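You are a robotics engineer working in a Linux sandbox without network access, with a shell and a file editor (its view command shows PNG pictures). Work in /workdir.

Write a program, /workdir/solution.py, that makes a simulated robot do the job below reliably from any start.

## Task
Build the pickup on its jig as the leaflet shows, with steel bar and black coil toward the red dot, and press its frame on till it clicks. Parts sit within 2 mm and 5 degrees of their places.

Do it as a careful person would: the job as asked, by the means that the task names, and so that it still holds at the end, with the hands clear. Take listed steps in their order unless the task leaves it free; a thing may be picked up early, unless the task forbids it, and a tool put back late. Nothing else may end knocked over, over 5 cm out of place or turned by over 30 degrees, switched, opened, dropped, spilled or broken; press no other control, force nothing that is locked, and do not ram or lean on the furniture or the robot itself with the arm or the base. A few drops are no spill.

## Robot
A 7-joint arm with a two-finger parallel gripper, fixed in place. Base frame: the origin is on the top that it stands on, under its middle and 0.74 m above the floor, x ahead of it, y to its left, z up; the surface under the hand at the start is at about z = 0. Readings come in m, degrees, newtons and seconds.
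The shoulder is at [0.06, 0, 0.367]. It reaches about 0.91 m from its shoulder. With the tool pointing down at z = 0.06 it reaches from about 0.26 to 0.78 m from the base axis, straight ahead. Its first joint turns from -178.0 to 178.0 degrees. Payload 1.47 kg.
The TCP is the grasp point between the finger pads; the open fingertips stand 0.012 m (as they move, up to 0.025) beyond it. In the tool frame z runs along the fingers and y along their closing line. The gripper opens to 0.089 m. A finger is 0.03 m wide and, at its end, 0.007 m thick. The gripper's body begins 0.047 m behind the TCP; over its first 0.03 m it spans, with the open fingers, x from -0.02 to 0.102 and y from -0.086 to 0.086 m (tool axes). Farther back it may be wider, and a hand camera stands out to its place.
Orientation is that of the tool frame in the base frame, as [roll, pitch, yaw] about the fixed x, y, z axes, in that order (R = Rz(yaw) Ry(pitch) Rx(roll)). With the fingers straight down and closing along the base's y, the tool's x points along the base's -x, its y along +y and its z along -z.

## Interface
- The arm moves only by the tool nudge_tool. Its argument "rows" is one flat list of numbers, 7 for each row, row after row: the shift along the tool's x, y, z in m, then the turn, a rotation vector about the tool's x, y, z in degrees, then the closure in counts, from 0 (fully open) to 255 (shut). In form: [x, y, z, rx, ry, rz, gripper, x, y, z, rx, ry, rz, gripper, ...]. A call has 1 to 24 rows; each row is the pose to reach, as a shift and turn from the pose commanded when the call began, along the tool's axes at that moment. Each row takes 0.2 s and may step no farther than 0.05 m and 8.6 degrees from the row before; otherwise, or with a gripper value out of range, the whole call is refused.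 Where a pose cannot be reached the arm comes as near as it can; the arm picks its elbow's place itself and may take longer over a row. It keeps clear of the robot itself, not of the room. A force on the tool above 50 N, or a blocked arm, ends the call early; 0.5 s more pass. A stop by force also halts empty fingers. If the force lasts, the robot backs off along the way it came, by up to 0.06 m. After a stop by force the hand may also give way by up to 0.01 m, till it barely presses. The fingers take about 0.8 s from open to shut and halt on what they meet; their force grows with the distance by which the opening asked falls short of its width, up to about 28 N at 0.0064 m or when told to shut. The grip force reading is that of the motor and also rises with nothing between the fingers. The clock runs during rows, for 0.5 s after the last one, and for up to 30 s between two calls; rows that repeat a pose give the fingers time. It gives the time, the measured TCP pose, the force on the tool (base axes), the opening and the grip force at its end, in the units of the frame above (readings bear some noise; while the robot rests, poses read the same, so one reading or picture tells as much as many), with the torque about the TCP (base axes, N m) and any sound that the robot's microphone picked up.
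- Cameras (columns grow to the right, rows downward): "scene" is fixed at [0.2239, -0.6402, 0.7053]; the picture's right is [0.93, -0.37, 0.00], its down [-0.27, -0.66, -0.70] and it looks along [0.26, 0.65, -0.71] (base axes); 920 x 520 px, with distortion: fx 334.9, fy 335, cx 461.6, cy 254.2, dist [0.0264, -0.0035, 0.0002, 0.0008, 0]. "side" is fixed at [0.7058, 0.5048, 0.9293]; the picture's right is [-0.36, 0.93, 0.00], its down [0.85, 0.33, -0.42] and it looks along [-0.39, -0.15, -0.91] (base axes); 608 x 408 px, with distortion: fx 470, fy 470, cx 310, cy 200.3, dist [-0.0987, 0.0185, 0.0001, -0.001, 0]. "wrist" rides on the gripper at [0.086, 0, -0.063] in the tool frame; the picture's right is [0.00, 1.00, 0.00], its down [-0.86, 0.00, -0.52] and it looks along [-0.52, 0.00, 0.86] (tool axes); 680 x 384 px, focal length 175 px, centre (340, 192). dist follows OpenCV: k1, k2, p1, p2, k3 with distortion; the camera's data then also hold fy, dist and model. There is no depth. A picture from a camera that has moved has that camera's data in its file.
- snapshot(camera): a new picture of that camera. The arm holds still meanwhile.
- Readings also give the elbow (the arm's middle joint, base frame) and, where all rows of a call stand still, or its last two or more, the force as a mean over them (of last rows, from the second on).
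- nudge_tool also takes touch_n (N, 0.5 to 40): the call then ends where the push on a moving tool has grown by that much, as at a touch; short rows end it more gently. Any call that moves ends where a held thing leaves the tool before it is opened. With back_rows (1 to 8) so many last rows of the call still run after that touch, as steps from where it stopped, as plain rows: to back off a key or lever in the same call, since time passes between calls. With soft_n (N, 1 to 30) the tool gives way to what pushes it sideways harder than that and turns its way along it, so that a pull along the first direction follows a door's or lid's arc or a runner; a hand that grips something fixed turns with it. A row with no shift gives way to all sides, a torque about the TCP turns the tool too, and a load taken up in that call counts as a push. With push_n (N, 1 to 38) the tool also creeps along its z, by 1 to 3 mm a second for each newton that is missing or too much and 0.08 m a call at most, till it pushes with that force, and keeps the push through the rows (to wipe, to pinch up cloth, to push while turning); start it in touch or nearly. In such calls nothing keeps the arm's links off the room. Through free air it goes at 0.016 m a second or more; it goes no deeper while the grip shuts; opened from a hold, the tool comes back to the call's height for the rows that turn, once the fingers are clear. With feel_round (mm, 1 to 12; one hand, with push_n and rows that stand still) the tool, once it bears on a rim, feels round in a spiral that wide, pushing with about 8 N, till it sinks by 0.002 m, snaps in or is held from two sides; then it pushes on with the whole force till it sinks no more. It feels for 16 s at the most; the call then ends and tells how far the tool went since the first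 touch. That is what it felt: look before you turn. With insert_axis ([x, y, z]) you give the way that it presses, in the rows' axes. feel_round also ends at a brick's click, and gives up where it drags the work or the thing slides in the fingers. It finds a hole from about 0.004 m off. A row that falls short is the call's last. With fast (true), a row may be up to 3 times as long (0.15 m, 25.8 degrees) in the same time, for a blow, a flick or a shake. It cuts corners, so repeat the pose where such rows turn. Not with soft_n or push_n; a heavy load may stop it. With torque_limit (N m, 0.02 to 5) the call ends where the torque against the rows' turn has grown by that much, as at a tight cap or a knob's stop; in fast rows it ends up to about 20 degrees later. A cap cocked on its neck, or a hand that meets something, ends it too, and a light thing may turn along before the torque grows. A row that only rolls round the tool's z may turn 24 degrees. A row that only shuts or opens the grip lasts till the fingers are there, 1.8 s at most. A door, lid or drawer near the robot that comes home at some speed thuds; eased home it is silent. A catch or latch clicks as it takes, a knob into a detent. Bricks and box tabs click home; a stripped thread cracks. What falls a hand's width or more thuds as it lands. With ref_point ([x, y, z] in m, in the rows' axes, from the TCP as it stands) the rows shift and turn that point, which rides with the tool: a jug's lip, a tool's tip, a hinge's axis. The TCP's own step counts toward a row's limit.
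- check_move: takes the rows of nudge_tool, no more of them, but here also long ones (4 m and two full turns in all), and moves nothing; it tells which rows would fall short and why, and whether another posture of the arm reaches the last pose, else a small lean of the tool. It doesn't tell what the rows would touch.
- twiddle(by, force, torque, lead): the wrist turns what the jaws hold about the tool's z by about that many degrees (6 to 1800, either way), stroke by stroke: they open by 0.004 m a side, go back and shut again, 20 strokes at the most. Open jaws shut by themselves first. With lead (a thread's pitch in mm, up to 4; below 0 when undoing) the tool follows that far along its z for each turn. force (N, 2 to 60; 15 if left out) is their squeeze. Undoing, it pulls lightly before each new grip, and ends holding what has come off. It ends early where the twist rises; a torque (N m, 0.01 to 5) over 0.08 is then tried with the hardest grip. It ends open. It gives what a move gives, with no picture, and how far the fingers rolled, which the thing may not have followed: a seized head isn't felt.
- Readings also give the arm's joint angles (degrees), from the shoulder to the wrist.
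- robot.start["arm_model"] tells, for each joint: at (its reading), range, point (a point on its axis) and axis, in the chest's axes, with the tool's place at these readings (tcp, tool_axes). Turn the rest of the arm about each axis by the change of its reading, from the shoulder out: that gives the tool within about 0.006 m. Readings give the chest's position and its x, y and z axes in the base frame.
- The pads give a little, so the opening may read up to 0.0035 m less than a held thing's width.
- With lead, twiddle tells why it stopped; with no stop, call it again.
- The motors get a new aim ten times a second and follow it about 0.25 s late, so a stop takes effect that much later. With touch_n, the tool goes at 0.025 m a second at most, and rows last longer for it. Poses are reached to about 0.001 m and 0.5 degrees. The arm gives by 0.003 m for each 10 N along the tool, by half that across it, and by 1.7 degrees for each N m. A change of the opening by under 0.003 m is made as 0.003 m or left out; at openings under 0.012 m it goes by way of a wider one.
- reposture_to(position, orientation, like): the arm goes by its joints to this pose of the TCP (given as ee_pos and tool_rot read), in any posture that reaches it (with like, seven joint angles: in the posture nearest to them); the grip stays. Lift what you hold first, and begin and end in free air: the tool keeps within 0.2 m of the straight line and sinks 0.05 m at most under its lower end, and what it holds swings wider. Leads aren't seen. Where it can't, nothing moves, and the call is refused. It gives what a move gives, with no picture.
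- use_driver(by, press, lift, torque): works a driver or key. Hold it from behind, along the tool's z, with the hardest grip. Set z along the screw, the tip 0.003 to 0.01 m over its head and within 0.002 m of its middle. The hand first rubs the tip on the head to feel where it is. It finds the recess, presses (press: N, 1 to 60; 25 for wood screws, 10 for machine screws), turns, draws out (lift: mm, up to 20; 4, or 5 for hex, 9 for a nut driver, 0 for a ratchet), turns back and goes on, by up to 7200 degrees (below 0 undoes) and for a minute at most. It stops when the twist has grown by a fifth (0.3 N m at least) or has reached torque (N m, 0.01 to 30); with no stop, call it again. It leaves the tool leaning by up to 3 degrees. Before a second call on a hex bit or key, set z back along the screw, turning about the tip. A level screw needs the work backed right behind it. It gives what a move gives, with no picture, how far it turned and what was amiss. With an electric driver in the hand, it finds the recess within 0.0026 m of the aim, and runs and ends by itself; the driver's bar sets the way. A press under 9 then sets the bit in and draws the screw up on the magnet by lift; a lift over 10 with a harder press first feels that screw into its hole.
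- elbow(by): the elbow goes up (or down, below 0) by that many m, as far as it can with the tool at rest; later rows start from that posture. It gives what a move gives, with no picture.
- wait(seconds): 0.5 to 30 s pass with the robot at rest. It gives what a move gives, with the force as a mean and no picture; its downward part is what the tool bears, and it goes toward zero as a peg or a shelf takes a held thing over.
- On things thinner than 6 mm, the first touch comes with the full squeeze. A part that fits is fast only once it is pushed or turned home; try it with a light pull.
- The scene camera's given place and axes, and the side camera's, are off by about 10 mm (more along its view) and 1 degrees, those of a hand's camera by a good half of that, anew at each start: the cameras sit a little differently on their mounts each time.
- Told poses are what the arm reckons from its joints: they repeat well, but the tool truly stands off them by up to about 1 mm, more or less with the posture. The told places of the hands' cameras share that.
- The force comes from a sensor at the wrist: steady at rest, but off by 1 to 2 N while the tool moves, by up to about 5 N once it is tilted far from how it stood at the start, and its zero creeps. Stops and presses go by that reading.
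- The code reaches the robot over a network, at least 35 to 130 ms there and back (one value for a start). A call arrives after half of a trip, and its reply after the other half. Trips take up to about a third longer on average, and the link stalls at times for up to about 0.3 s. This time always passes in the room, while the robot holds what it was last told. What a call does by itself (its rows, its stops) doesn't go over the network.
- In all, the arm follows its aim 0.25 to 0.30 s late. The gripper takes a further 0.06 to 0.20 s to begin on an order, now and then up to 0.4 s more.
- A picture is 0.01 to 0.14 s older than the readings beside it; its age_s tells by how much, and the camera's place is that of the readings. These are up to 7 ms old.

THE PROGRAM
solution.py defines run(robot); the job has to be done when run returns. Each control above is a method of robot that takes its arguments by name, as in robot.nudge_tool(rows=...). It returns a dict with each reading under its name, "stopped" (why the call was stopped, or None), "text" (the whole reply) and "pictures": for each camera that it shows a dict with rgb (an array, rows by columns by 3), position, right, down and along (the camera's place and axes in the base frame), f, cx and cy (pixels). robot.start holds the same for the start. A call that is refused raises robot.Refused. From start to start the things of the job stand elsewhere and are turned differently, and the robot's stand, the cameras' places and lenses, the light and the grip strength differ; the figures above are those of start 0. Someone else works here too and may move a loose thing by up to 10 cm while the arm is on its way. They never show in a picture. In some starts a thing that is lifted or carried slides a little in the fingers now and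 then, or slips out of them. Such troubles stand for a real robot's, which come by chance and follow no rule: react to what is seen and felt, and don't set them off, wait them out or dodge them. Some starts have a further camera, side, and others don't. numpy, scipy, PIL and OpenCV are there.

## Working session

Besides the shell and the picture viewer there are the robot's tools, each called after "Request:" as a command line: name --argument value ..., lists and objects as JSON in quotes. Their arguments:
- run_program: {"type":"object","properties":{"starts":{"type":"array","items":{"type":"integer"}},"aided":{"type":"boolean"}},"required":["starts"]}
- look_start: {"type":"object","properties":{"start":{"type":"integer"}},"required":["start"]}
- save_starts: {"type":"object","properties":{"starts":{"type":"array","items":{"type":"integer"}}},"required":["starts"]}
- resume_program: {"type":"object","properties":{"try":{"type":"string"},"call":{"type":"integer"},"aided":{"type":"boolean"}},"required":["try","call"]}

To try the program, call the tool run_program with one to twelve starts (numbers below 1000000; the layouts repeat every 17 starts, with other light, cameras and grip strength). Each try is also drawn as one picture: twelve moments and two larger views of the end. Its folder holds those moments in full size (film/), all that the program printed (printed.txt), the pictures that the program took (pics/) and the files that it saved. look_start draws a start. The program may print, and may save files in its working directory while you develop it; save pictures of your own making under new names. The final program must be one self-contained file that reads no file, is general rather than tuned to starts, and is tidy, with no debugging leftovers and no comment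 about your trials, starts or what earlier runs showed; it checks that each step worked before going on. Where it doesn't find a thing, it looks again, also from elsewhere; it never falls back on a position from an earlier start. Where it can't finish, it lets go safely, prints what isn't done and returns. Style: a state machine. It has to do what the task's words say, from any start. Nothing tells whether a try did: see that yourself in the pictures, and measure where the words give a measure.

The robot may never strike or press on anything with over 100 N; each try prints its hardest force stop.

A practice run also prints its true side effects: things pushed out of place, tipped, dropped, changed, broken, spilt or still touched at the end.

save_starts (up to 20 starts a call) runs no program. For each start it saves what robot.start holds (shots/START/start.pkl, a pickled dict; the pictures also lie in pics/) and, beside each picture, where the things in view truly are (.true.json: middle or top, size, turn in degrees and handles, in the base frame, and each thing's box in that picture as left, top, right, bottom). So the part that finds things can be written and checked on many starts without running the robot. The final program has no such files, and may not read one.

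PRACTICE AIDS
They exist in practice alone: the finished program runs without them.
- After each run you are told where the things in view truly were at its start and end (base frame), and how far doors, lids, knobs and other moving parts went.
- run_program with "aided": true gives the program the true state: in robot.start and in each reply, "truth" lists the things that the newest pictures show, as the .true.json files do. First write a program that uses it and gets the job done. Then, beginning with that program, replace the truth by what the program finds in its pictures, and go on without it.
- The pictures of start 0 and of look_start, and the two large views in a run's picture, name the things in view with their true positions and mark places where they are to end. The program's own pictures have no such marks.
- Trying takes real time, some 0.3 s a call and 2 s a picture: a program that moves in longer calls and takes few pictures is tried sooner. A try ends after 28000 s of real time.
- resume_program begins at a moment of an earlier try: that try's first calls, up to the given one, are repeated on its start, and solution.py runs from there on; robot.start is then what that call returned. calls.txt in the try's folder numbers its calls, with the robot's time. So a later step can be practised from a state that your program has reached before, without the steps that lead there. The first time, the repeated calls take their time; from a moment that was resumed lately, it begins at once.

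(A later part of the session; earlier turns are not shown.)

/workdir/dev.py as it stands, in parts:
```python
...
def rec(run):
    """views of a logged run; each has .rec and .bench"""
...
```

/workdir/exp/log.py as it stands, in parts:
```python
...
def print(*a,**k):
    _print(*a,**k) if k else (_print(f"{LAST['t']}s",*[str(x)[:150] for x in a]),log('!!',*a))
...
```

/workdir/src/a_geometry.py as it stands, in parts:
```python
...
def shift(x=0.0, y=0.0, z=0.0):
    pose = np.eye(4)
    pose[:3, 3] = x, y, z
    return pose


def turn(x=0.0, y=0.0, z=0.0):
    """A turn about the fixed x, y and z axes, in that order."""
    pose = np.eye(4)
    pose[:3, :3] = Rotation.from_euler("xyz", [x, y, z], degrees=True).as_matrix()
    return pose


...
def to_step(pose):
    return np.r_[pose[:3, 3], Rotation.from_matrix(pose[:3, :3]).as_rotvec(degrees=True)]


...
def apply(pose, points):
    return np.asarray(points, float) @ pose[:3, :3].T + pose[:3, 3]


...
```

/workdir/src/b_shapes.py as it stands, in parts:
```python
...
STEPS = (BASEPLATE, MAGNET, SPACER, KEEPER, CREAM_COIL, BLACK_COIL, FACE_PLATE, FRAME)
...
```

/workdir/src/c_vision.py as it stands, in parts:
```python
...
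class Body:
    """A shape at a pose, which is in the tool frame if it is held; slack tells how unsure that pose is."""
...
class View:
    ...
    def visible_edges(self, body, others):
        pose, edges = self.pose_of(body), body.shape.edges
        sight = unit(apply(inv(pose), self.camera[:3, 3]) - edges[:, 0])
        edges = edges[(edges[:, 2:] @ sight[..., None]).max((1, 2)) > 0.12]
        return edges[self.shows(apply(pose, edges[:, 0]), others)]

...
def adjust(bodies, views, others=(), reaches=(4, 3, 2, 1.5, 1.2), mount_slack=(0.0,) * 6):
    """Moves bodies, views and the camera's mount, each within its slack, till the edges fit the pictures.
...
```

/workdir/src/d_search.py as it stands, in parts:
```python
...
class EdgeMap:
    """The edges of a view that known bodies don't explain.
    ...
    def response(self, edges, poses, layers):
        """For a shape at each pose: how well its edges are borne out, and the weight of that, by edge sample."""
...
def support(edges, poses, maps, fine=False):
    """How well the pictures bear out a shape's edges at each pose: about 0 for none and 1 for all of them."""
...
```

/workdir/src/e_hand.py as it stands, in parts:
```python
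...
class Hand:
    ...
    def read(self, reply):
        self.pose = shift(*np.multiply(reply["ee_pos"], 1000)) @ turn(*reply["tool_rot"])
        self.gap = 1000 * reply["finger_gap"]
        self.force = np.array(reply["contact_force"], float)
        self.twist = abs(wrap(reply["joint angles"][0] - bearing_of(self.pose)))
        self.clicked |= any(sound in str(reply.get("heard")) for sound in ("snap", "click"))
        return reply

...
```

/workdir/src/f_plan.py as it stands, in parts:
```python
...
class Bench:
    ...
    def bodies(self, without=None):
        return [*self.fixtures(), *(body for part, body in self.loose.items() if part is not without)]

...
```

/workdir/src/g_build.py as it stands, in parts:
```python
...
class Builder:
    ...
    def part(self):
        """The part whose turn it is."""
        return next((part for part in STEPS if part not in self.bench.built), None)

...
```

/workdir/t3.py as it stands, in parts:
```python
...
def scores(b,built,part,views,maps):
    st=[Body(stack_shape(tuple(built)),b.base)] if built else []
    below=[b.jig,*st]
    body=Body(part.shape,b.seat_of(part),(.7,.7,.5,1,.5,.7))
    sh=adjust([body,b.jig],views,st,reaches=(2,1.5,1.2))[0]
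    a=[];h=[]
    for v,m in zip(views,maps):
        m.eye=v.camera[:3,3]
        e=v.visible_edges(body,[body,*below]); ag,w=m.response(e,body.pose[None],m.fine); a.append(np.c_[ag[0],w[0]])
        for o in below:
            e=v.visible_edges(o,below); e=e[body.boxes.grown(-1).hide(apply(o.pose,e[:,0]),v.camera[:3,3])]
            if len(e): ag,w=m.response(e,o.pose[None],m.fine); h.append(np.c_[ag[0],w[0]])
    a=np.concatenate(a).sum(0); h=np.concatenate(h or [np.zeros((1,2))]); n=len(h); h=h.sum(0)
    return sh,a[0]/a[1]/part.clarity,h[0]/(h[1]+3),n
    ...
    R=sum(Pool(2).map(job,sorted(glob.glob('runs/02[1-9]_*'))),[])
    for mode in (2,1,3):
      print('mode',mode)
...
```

View /workdir/v/a.png

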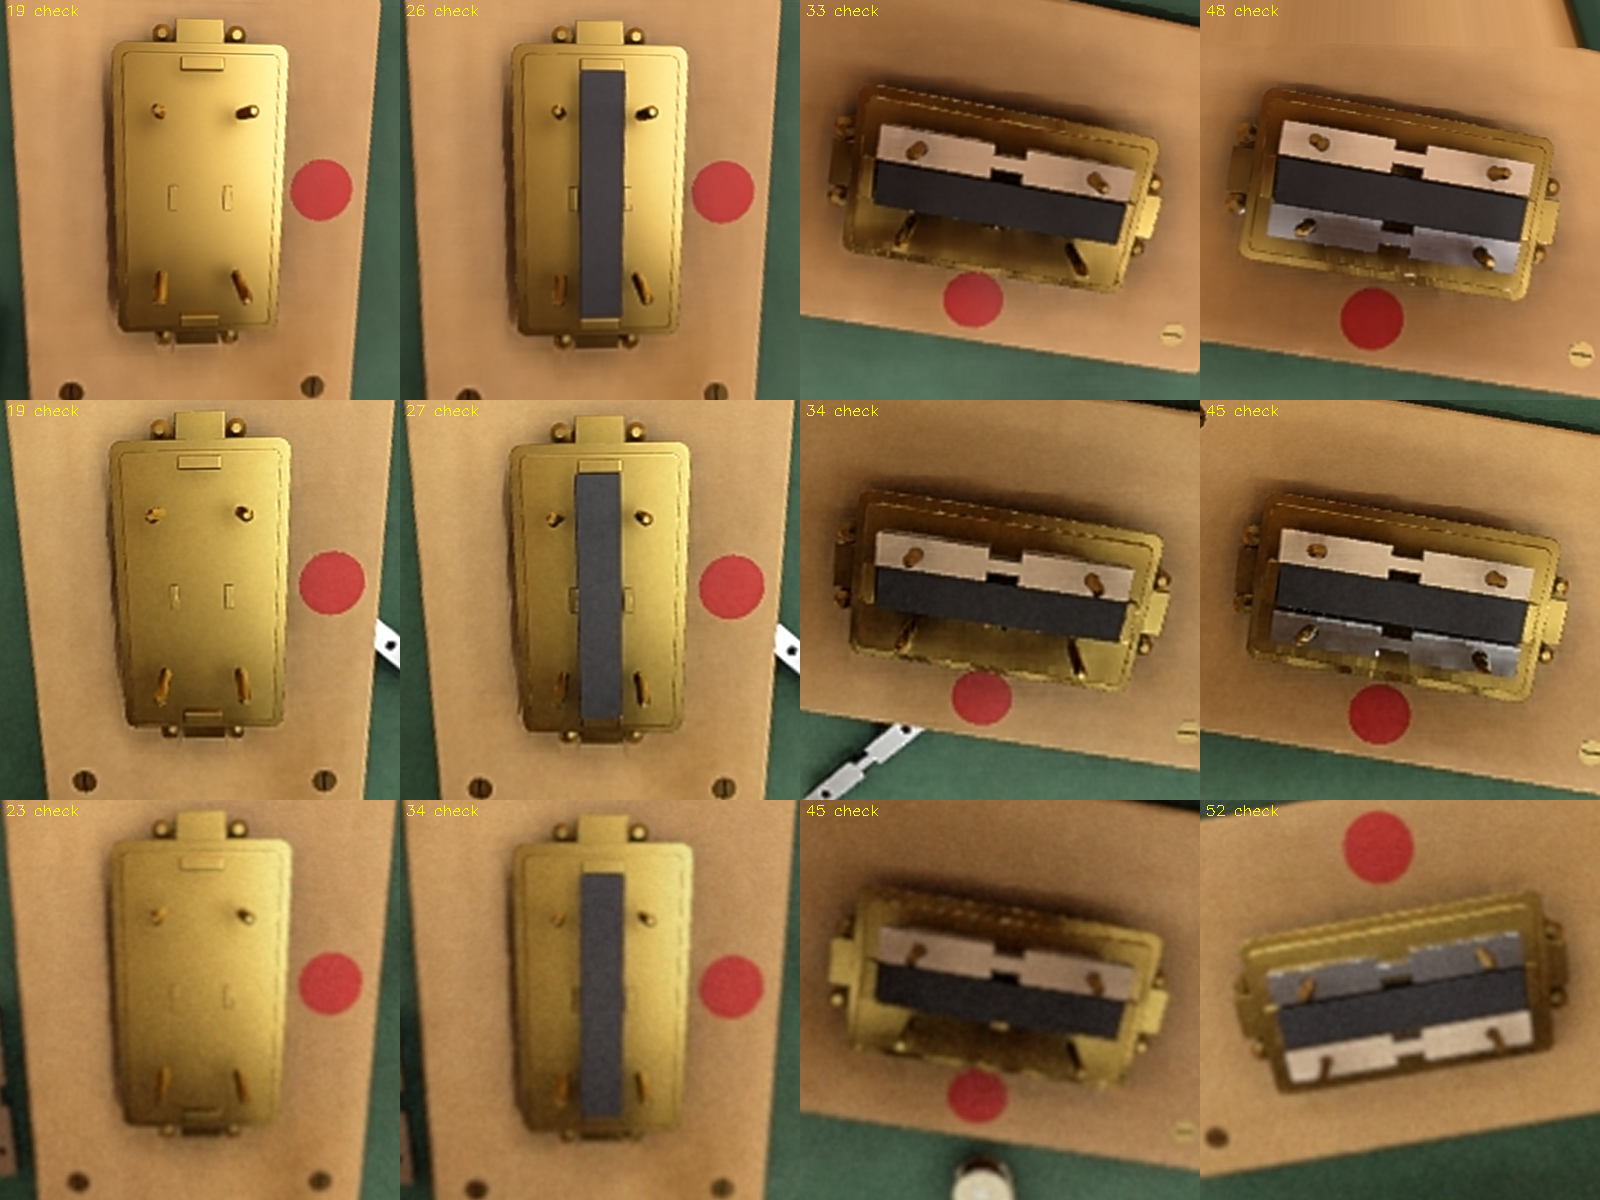

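```bash
cd /workdir && export OMP_NUM_THREADS=1; python3 - <<'EOF'
s=open('t3.py').read()
s=s.replace("e=v.visible_edges(body,[body,*below]); ag,w=m.response(e,body.pose[None],m.fine)","e=v.visible_edges(body,[body,*below]); mm=EdgeMap(v,below); ag,w=mm.response(e,body.pose[None],mm.fine)").replace("for mode in (2,1,3)","for mode in (2,3)")
open('t3.py','w').write(s)
EOF
python3 t3.py
cat > t4.py <<'EOF'
from dev import *
import dev
from multiprocessing import Pool
cv2.setNumThreads(1)
def find2(part, pose, view, others):
    pivot = shift(*apply(pose, (0, 0, part.shape.size[2] / 2)))
    slides = np.array(list(itertools.product(np.arange(-9, 10, 1.5), np.arange(-1.5, 13, 1.5), range(-32, 33, 4))))
    poses = np.array([shift(x, 0, z) @ pivot @ turn(y=angle) @ inv(pivot) @ pose for x, z, angle in slides])
    odds = np.array((0.05, 0.02, 0.012)); maps=[EdgeMap(view)]
    scores = support(part.shape.edges, view.tool @ poses, maps) / part.clarity
    fits=[]
    for guess in [pose,*poses[np.argsort(norm(slides * odds, axis=1)-scores)[:6]]]:
        body=Body(part.shape,guess,(1,1,1,1.5,1.5,1),held=True)
        sh,=adjust([body],[view],reaches=(2,1.5,1.2,1.2))
        e=view.visible_edges(body,[body])
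        sc=support(e,(view.tool@body.pose)[None],maps,fine=True)[0]/part.clarity
        st=to_step(inv(pivot)@body.pose@inv(pose)@pivot)
        fits.append((sc-norm(st*(.1,.1,.04,.03,.02,.03)),sc,sh,st,body))
    return fits
def job(r):
    A=rec(r); out=[]
    for k,v in enumerate(A):
        if v.rec['state']=='align':
            b=v.bench; part=next(p for p in STEPS if p not in b.built); P=v.rec['held']
            F=find2(part,P,v,b.bodies()); best=max(F,key=lambda f:f[0]); s=f'{r[-11:]} {k:3d} {part.name:10s} {best[1]:.2f} {best[2]:.2f} {best[3].round(1)}'
            errs=[]
            pivot = shift(*apply(best[4].pose, (0, 0, part.shape.size[2] / 2)))
            for x,z,a in ((0,3,0),(0,6,0),(3,0,0),(0,2,10),(-2,3,-6)):
                P2=inv(shift(x,0,z)@pivot@turn(y=a)@inv(pivot))@best[4].pose
                b2=max(find2(part,P2,v,b.bodies()),key=lambda f:f[0])[4]
                e=to_step(inv(pivot)@b2.pose@inv(best[4].pose)@pivot); errs.append('%.1f/%.1f/%.0f'%(e[0],e[2],e[4]))
            out.append(s+'  '+' '.join(errs))
    return out
if __name__=='__main__':
    R=sum(Pool(2).map(job,sorted(glob.glob('runs/02[1-9]_*'))),[]); print('\n'.join(sorted(R,key=lambda s:s[16:20])))
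EOF
python3 t4.py
```

```text
mode 2
baseplate  1 0.62 0.95 0.01 | 0.70 0.91 0.01 | 0.76 1.00 0.02 | 0.78 1.15 0.02 | 0.64 0.99 0.04
baseplate  0 0.26 0.08 0.55 | 0.29 0.08 0.53 | 0.42 0.09 0.53 | 0.32 0.13 0.58 | 0.27 0.09 0.55
magnet     1 0.82 1.45 0.07 | 0.83 1.40 0.07 | 0.87 1.45 0.06 | 0.89 1.50 0.11 | 0.82 1.49 0.07
magnet     0 0.16 0.03 0.00 | 0.27 0.02 0.01 | 0.28 0.06 0.03 | 0.21 0.05 0.07 | 0.20 0.01 0.00
spacer     1 0.87 1.29 0.00 | 0.80 1.22 -0.02 | 0.90 1.43 0.01 | 0.91 1.47 -0.01 | 0.89 1.28 -0.00
spacer     0 0.37 0.19 0.00 | 0.44 0.07 0.00 | 0.44 0.10 0.00 | 0.32 0.08 0.00 | 0.35 0.05 0.00
steel bar  1 0.71 1.22 0.00 | 0.55 0.71 0.04 | 0.78 1.36 0.00 | 0.80 1.48 0.00 | 0.70 1.23 0.00
steel bar  0 0.53 -0.01 0.00 | 0.34 0.11 0.00 | 0.62 0.08 0.00 | 0.45 0.19 0.00 | 0.46 -0.03 0.00
cream coil 1 0.77 1.47 0.00 | 0.98 1.79 0.03 | 0.82 1.83 0.01 | 0.80 1.61 -0.00 | 0.78 1.31 -0.03
cream coil 0 0.21 0.17 0.33 | 0.30 -0.01 0.32 | 0.41 0.13 0.41 | 0.39 0.05 0.42 | 0.29 0.15 0.42
black coil 1 0.47 1.74 -0.06 | 0.71 2.15 0.03 | 0.50 0.53 0.31 | 0.63 1.70 -0.04 | 0.75 2.25 -0.01
black coil 0 0.37 0.05 0.33 | 0.33 0.40 0.34 | 0.45 0.17 0.38 | 0.45 0.10 0.38 | 0.36 0.12 0.38
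face plate 1 0.75 1.72 0.00 | 0.71 1.71 0.00 | 0.71 1.51 0.01
face plate 0 0.42 0.30 0.32 | 0.54 0.08 0.36 | 0.40 0.10 0.24 | 0.60 0.36 0.30 | 0.33 0.02 0.46
frame      1 0.80 1.44 0.07 | 0.79 1.54 0.07 | 0.75 1.48 0.08
frame      0 0.41 0.04 0.40 | 0.22 0.04 0.42 | 0.33 0.08 0.33
mode 3
baseplate  1 0.70 1.05 -0.00 | 0.73 0.96 0.03 | 0.72 1.01 0.03 | 0.83 1.25 0.05 | 0.68 1.08 0.06
baseplate  0 
magnet     1 0.86 1.60 0.00 | 0.91 1.55 0.00 | 0.84 1.47 0.00 | 0.75 1.54 0.00 | 0.82 1.67 0.00
magnet     0 0.32 0.07 0.00 | 0.36 0.05 0.00 | 0.27 0.11 0.00 | 0.20 0.06 0.00 | 0.25 0.04 0.00
spacer     1 0.77 1.29 -0.01 | 0.64 1.15 0.00 | 0.87 1.27 0.00 | 0.82 1.34 0.00 | 0.79 1.31 0.00
spacer     0 0.34 0.31 0.00 | 0.29 0.07 0.00 | 0.43 0.15 0.00 | 0.34 0.17 0.00 | 0.38 0.07 0.00
steel bar  1 0.50 1.30 0.00 | 0.37 0.86 0.00 | 0.80 1.33 0.00 | 0.80 1.40 0.00 | 0.54 1.21 0.00
steel bar  0 0.35 -0.12 0.00 | 0.36 0.08 0.00 | 0.47 0.06 0.00 | 0.42 0.21 0.00 | 0.25 -0.02 0.00
cream coil 1 0.83 1.65 -0.03 | 0.99 1.84 -0.03 | 0.81 1.86 -0.02 | 0.80 1.82 0.02 | 0.91 1.41 -0.04
cream coil 0 0.12 0.19 0.31 | 0.30 0.02 0.27 | 0.32 0.02 0.30 | 0.34 0.06 0.37 | 0.23 0.05 0.46
black coil 1 0.53 1.52 -0.06 | 0.85 2.07 -0.01 | 0.52 0.60 0.26 | 0.60 1.70 -0.05 | 0.74 1.86 -0.04
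black coil 0 0.42 0.11 0.32 | 0.35 0.01 0.42 | 0.39 0.17 0.42 | 0.41 0.13 0.35 | 0.59 0.15 0.37
face plate 1 0.61 1.25 0.00 | 0.66 1.52 0.00 | 0.72 1.25 -0.00
face plate 0 0.52 0.50 0.29 | 0.55 0.07 0.32 | 0.49 0.53 0.21 | 0.65 0.09 0.26 | 0.41 0.04 0.44
frame      1 0.79 1.49 0.03 | 0.75 1.54 0.02 | 0.72 1.59 0.01
frame      0 0.35 0.06 0.32 | 0.25 0.05 0.35 | 0.25 0.10 0.31
021_start41  17 baseplate  0.94 0.64 [-0.2  0.2  0.7 -0.2 -0.3 -0.4]  0.3/-0.4/0 0.3/-0.4/0 -1.8/0.6/0 -0.0/-0.2/-0 -0.1/-0.1/-0
022_start35  21 baseplate  0.85 0.73 [ 0.5  0.2  0.6 -0.5 -0.2 -0.1]  0.3/-0.3/0 0.3/-0.3/0 -1.9/1.1/0 0.0/-0.1/-0 0.4/-0.4/0
022_start36  17 baseplate  0.82 0.79 [-0.6  0.2  0.  -0.4  0.4  0.1]  0.2/-0.2/0 0.2/-0.2/0 -0.3/0.3/-0 -0.1/0.2/-0 0.6/-0.5/0
022_start38  17 baseplate  1.04 0.75 [ 0.4  0.3 -0.2 -0.1  0.2  0.4]  -0.4/0.3/-0 -0.4/0.3/-0 -1.3/0.8/-0 -0.7/0.1/1 1.2/-1.3/1
022_start41  17 baseplate  0.94 0.69 [-0.6  0.1  1.1 -0.7 -0.8 -0.1]  -0.1/-0.0/-0 0.9/-1.0/0 -1.7/0.5/0 -1.2/-2.3/-3 -0.3/-0.8/2
022_start35  68 black coil 1.35 0.47 [-0.3  0.1 -0.1  0.1  1.  -0. ]  -0.8/0.4/1 -0.8/0.4/1 -3.1/2.0/-2 0.3/-0.2/-2 0.9/-0.8/1
022_start35  85 black coil 1.24 0.48 [ 0.1  0.1 -0.4 -0.   0.3 -0.2]  -0.4/0.2/2 -0.4/0.2/2 -3.1/1.8/-3 -0.7/0.5/-0 1.3/-1.0/1
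022_start35 102 black coil 1.35 0.38 [-1.2  0.2 -0.1 -0.1 -4.9  0.2]  0.4/-0.2/-0 0.4/-0.2/-0 -2.7/2.8/4 -0.5/0.5/0 0.6/-0.4/1
022_start35 119 black coil 1.43 0.60 [-0.3  0.2  0.2 -0.2 -1.6  0.3]  0.5/-0.4/1 0.5/-0.4/1 -2.8/0.8/-9 0.0/-0.0/0 1.0/-0.9/2
022_start35 120 black coil 1.42 0.55 [ 0.1 -0.1 -0.1 -0.3  0.8 -0.3]  -0.5/0.5/-1 -0.5/0.5/-1 -1.6/1.3/-1 -0.5/0.4/-0 1.3/-1.0/1
022_start35 137 black coil 1.39 0.43 [-0.2  0.1  0.2  0.   1.3  0.1]  -0.3/0.3/-2 -0.3/0.3/-2 -1.6/1.3/-3 -0.1/0.2/-2 1.2/-1.0/1
022_start36  61 black coil 1.30 0.53 [ 0.3 -0.  -0.5 -0.6  2.3 -0.4]  0.3/-0.5/-1 0.3/-0.5/-1 -1.3/1.2/-1 -0.3/0.1/-3 0.7/-0.9/-2
022_start38  64 black coil 1.33 0.75 [-0.2  0.2  0.2 -0.1 -1.7 -0.1]  -0.1/0.1/0 -0.1/0.1/0 -3.1/1.5/-4 -0.0/0.0/0 0.5/-0.3/0
022_start38  90 black coil 1.17 0.86 [-0.   0.2 -0.1 -0.1 -1.4 -0.2]  -0.1/0.0/-0 -0.1/0.0/-0 -3.1/1.6/-4 -1.1/-0.7/-12 0.2/-0.2/-0
022_start41  96 black coil 1.69 0.59 [-0.1  0.1 -0.3  0.2  0.8  0.1]  0.1/-0.1/-0 0.1/-0.1/-0 -0.7/0.6/0 -0.3/0.2/0 0.8/-0.8/1
021_start41  73 cream coil 1.03 0.75 [ 0.   0.2  0.3 -0.1 -0.  -0. ]  0.4/-0.3/-0 0.4/-0.3/-0 -2.3/1.7/-1 0.4/-0.4/-2 0.4/-0.3/1
022_start35  57 cream coil 0.98 0.71 [0.2 0.2 0.1 0.1 1.  0.2]  0.1/-0.1/0 0.8/-0.6/-1 -1.7/1.5/-1 0.8/-0.7/-6 1.3/-1.1/0
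022_start36  50 cream coil 1.06 0.78 [ 0.3  0.3 -0.2 -0.1 -0.8  0. ]  0.7/-0.7/-0 0.7/-0.7/-0 0.1/-0.1/-0 0.3/-0.4/-4 1.2/-1.0/1
022_start38  57 cream coil 1.14 0.80 [-0.2  0.1  0.2  0.3 -0.1  0.1]  0.4/-0.3/-1 0.4/-0.3/-1 -2.0/1.3/-1 0.3/-0.2/-0 0.8/-0.6/1
022_start41  85 cream coil 1.20 0.80 [ 0.   0.1  2.8  0.3 -0.5  0.2]  -0.1/0.0/-0 0.5/-0.4/0 -2.4/1.8/-1 -0.5/0.3/0 0.4/-0.3/1
022_start36  68 face plate 1.14 0.87 [ 0.1  0.3  0.2  0.1 -1.  -0. ]  0.6/-0.5/0 0.6/-0.6/1 -1.9/1.8/-1 0.6/-0.6/0 1.3/-1.1/1
022_start38  97 face plate 1.34 0.88 [ 0.8  0.3  0.1 -0.1 -0.2 -0.4]  -0.2/0.2/-0 -0.2/0.2/-0 -1.7/1.7/-2 0.3/-0.3/0 0.9/-0.7/1
022_start41 103 face plate 0.89 0.78 [ 0.1 -0.  -0.4 -0.4  0.1 -0.7]  0.4/-0.4/0 0.4/-0.4/0 -2.1/1.9/-2 0.1/-0.1/0 1.7/-1.5/1
022_start36  79 frame      0.87 0.84 [-0.4  0.3  0.1 -0.2 -0.1  0.2]  0.5/-0.4/0 0.5/-0.4/0 0.0/-0.0/0 -0.1/0.1/-0 0.4/-0.3/0
022_start36  80 frame      0.92 0.85 [ 0.1  0.  -0.   0.1  0.   0. ]  0.2/-0.2/0 0.2/-0.2/0 0.2/-0.2/0 -0.0/0.0/-0 0.6/-0.3/1
022_start38 104 frame      0.99 0.84 [-0.5  0.3  0.2  0.1 -0.1  0.5]  0.3/-0.3/0 0.3/-0.3/0 0.3/-0.3/0 0.2/-0.2/0 0.6/-0.6/1
022_start38 105 frame      0.91 0.83 [ 0.2  0.1 -0.2  0.   0.2 -0. ]  0.2/-0.2/0 0.2/-0.2/0 0.0/-0.0/0 -0.2/0.2/-0 0.5/0.1/1
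022_start41 110 frame      0.84 0.84 [-0.6  0.2  0.1  0.2 -0.1  0. ]  -0.2/0.1/-0 -0.2/0.1/-0 -0.8/0.3/0 0.3/-0.2/0 0.2/-0.6/1
022_start41 111 frame      0.85 0.89 [ 0.   0.   0.  -0.1 -0.  -0. ]  -0.0/-0.0/0 0.3/-0.3/0 -0.7/0.2/0 0.4/-0.3/0 0.2/-0.6/1
021_start41  28 magnet     0.91 1.00 [-0.2  0.2 -0.3 -0.1  0.1  0.1]  1.0/-2.7/-3 1.0/-2.7/-3 -1.6/1.7/-1 1.5/-3.2/-2 1.4/-1.5/1
022_start35  32 magnet     0.77 0.81 [ 0.1  0.2  0.2 -0.2 -0.2  0.1]  1.1/-1.1/1 1.1/-1.1/1 -1.8/2.1/-1 -0.2/-2.0/-5 2.7/-2.9/2
022_start36  24 magnet     0.88 0.90 [-0.3  0.4 -0.2  0.  -1.1  0.2]  -0.1/-1.2/-3 1.4/-4.3/-5 -1.9/2.1/-2 0.1/-2.7/-6 1.7/-2.0/2
022_start36  25 magnet     1.03 1.00 [-0.1 -0.1  0.2 -0.1 -0.2  0.1]  0.2/-2.4/-4 0.2/-2.4/-4 -2.6/2.8/-2 -0.1/-2.0/-4 2.4/-2.5/2
022_start38  24 magnet     1.19 0.95 [ 0.3  0.5 -1.5  0.3 -1.5  0.1]  0.5/-0.6/0 0.5/-0.6/0 -1.3/1.4/-1 0.0/-1.5/-3 1.0/-1.1/1
022_start41  28 magnet     0.80 0.76 [-0.2  0.2 -0.3 -0.1 -0.6  0.1]  -0.3/-1.3/-3 -0.3/-1.3/-3 -3.5/-0.5/-0 0.3/-1.9/-3 1.4/-3.0/-2
021_start41  55 spacer     1.09 0.91 [-0.1  0.1  0.2  0.1 -1.1  0.3]  0.1/-0.2/-3 0.1/-0.2/-3 -1.5/1.1/-2 0.2/-0.4/-4 1.0/-0.8/1
022_start35  43 spacer     0.91 0.86 [-0.2  0.2  0.2 -0.1  0.9  0.1]  0.5/-0.5/-2 0.5/-0.5/-2 -2.1/1.8/0 -0.4/0.0/-6 0.9/-0.7/2
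022_start36  32 spacer     1.33 0.95 [-0.1  0.2 -0.7 -0.2 -0.4 -0.1]  0.8/-0.6/0 0.8/-0.6/0 -1.5/1.2/-0 0.6/-0.5/-2 1.2/-0.9/2
022_start38  31 spacer     1.40 0.96 [ 0.1  0.2 -0.2  0.2 -0.6  0.2]  0.4/-0.3/1 1.0/-0.8/0 -0.7/0.6/1 0.3/-0.2/-1 1.4/-1.0/2
022_start41  39 spacer     1.24 0.95 [-0.2  0.1 -0.4 -0.  -0.2  0.1]  0.5/-0.4/-1 0.3/-0.4/-3 -1.8/1.2/-4 -0.3/0.0/-4 0.9/-0.7/1
021_start41  62 steel bar  1.33 0.97 [-0.3  0.2  0.1 -0.  -0.7  0. ]  0.3/-0.3/-0 0.3/-0.3/-0 -1.3/1.3/-1 -0.1/0.0/-5 0.4/-0.4/1
022_start35  50 steel bar  0.79 0.88 [ 0.3  0.1 -0.2 -0.2  0.4 -0.2]  0.2/-0.2/0 1.0/-0.8/1 -1.8/1.6/-0 0.1/-0.2/-3 1.5/-1.2/4
022_start36  43 steel bar  1.49 0.91 [ 0.1  0.2 -0.4 -0.1 -0.4  0.2]  0.1/-0.1/-0 0.1/-0.1/-0 -1.1/1.1/-0 0.2/-0.3/-2 0.3/-0.3/1
022_start38  46 steel bar  1.53 0.88 [ 0.2  0.1 -0.5  0.2  2.   0.3]  0.8/-0.8/-1 0.8/-0.8/-1 -0.7/0.7/-1 0.1/-0.1/-2 0.9/-0.9/0
022_start41  46 steel bar  1.32 0.96 [-0.2  0.2  0.1 -0.1 -0.7 -0.1]  0.3/-0.3/-0 0.3/-0.3/-0 -1.2/1.2/-1 0.0/-0.3/-4 0.4/-0.4/1
```

```bash
cd /workdir && cut -c1-230 runs/022_start41/log.txt | sed -n '/align cream coil/,/inspect black/p' | grep -v 'stop stopped in row .*force on the tool'; grep -h SHORT runs/022*/log.txt | cut -c1-200; grep -h 'v13\] survey' -A1 runs/022*/log.txt | cut -c1-330
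```

```text
[592.4s c444 v57] align cream coil q [-15  36  13 122 -20  24 -76]
   stop stopped in row 7: the held thing left the tool; the commande [504.6 104.9  85.4] [-0.2  0.5 -0.2]
!! Setback in 'align': stopped in row 7: the held thing left the tool; the commanded pose is now the measured one
[594.4s c445 v57] recover cream coil q [ -6  26  18 130 -18  26 -63]
[600.0s c449 v57] survey cream coil q [ -9  19  22 131 -13  32 -67]
   audit [82.]
   seated? steel bar True [ 0.3  0.4 -0.  -2.5 -0.4  0. ]
   audit [84.]
   seated? spacer True [ 0.3  0.   0.3 -0.4 -0.1  0.2]
   audit [57.]
   seated? magnet True [ 0.2 -0.1  1.  -3.5  0.4 -0.1]
   found cream coil:[9, -89, 8, 83, 0, 41] black coil:[112, 101, 3, 20, 0, -88] face plate:[170, -89, 16, -1, 0, 1] frame:[0, -179, 0, 0, 0, 156]
[657.8s c492 v69] inspect cream coil q [  32   46  -43   90   35   58 -112]
   examine 0.47 [ 18.2 -98.5   9.6 -91.3   0.   41.3]
   plan (array([ -75. , -260. ,    5.7,  -38. ,    0. , -135. ]), np.float64(64.6), 4.5, array([ -0. , -19.2,   8.7, -90. , -90. ,   0. ]), 'tilt', 0)
[676.9s c503 v72] take cream coil q [ 66  46 -61 131  64  44  -1]
   share [49]
   gap 63.5 [ 0.4  0.7 -0.1]
[707.0s c525 v73] relay cream coil q [  33   35  -28  129   40   24 -159]
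[723.2s c532 v73] inspect cream coil q [-16  56  11 153  34 -81  10]
   examine 0.44 [ -72.6 -261.6   12.4  179.9   -0.1 -134.1]
   plan (array([  50. , -110. ,   12. , -106.9,    0. ,  -45. ]), 64, 4.5, array([ -0. ,  -9.6, -14.5,  -0. , -24. , -90. ]), 'tilt', 24)
[739.8s c544 v76] take cream coil q [ 43  46 -62 132  65  44 113]
   share [79]
   gap 63.5 [ 0.2  1.  -0.7]
[767.1s c564 v77] relay cream coil q [  7  45 -36 114  38  61 -10]
[781.7s c571 v77] inspect cream coil q [  -7   34   -9  130  106   47 -157]
   examine 0.42 [  45.3 -113.5    7.8   85.9    0.8  134.6]
   plan (array([ -75. , -260. ,    5.7,   38. ,    0. ,   45. ]), np.float64(64.6), 4.5, array([  0. ,  19.2,   8.7,  90. , -90. ,   0. ]), 'tilt', 0)
[797.3s c583 v80] take cream coil q [ 51  45 -51 119  54  43  66]
   share [38]
   gap 63.5 [0.1 0.9 0.1]
[826.0s c604 v81] relay cream coil q [ 24  38 -23 121  33  27 -69]
[839.2s c611 v81] inspect cream coil q [  2  55  -4 155  33 -73  24]
   examine 0.69 [ -70.7 -265.1    1.    -0.1   -0.2 -134.9]
   plan (True, 64, 4.0, array([ -0. ,   7. ,  22.3, 180. ,   0. ,  90. ]), 'tilt', 0)
[854.9s c623 v84] take cream coil q [ 45  48 -64 133  68  46 111]
   share [95]
   gap 63.5 [-0.5  0.8  0. ]
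[874.5s c636 v85] align cream coil q [ 21  36 -39 135  57  26 -21]
   in hand grid [-0.   1.5 -1.5 -0.   0.  -0. ]
   share [77 81 61] [ 0.   0.2 -2.6  0.3  0.3 -0.2]
   insert [0.5 0.2 0.4] [-2.4  0.2  4.8]
[900.1s c655 v86] check cream coil q [ 34  23 -18 132  16  27 -88]
   share [78 91]
   seated? cream coil True [ 0.4 -0.3  0.2  0.8  0.   0.3]
[905.1s c661 v88] inspect black coil q [  24   23  -17  132   15   27 -105]
[65.1s c50 v13] survey baseplate q [  43   18  -45  129   20   40 -106]
   found baseplate:[-88, -152, 1, -3, 1, 34] magnet:[-96, 29, 0, 5, 1, 80] spacer:[198, 84, 15, -13, 17, -49] steel bar:[-40, 66, 0, -3, -1, -179] cream coil:[16, -100, 0, 0, 0, 110] black coil:[239, -71, 0, -1, 0, 110] face plate:[170, -89, 16, 0, 0, 0] frame:[-159, 78, 16, 1, 0, 124]
--
[68.7s c50 v13] survey baseplate q [ 131  -46 -122  104  -46   58  -63]
   found baseplate:[45, -150, 0, -1, 0, -2] magnet:[135, -153, 0, 2, 0, 169] spacer:[270, -22, 1, -17, -2, 95] steel bar:[-36, -75, 0, 1, 0, -130] cream coil:[-126, 166, 0, -1, 0, 2] black coil:[134, 55, 11, -26, 5, 106] face plate:[170, -90, 17, 2, 0, 1] frame:[-139, 50, 14, 20, -12, 119]
--
[68.4s c54 v13] survey baseplate q [ 129  -32 -127  117  -35   48  -68]
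   found baseplate:[31, 117, 0, -1, 0, 159] magnet:[-67, 79, 0, 2, 0, -16] spacer:[261, -11, 0, -14, -1, 65] steel bar:[-168, -13, 10, 99, 1, 82] cream coil:[-157, -94, 14, 16, -10, -58] black coil:[-66, -144, 0, -1, 0, 113] face plate:[170, -90, 16, 0, 0, 1] frame:[62, -134, 0, 0, 0, -72]
--
[67.1s c54 v13] survey baseplate q [ 142  -49 -131   89  -41   61  -68]
   found baseplate:[-138, -211, 0, -4, 0, 8] magnet:[107, -90, 0, -1, 0, 90] spacer:[248, 58, 0, -10, 0, 128] steel bar:[11, 140, 0, -10, 0, -169] cream coil:[-99, 95, 3, 1, -6, 172] black coil:[112, 101, 2, -19, 0, 92] face plate:[170, -89, 16, 0, 0, 1] frame:[0, -179, 0, 0, 0, 155]
```

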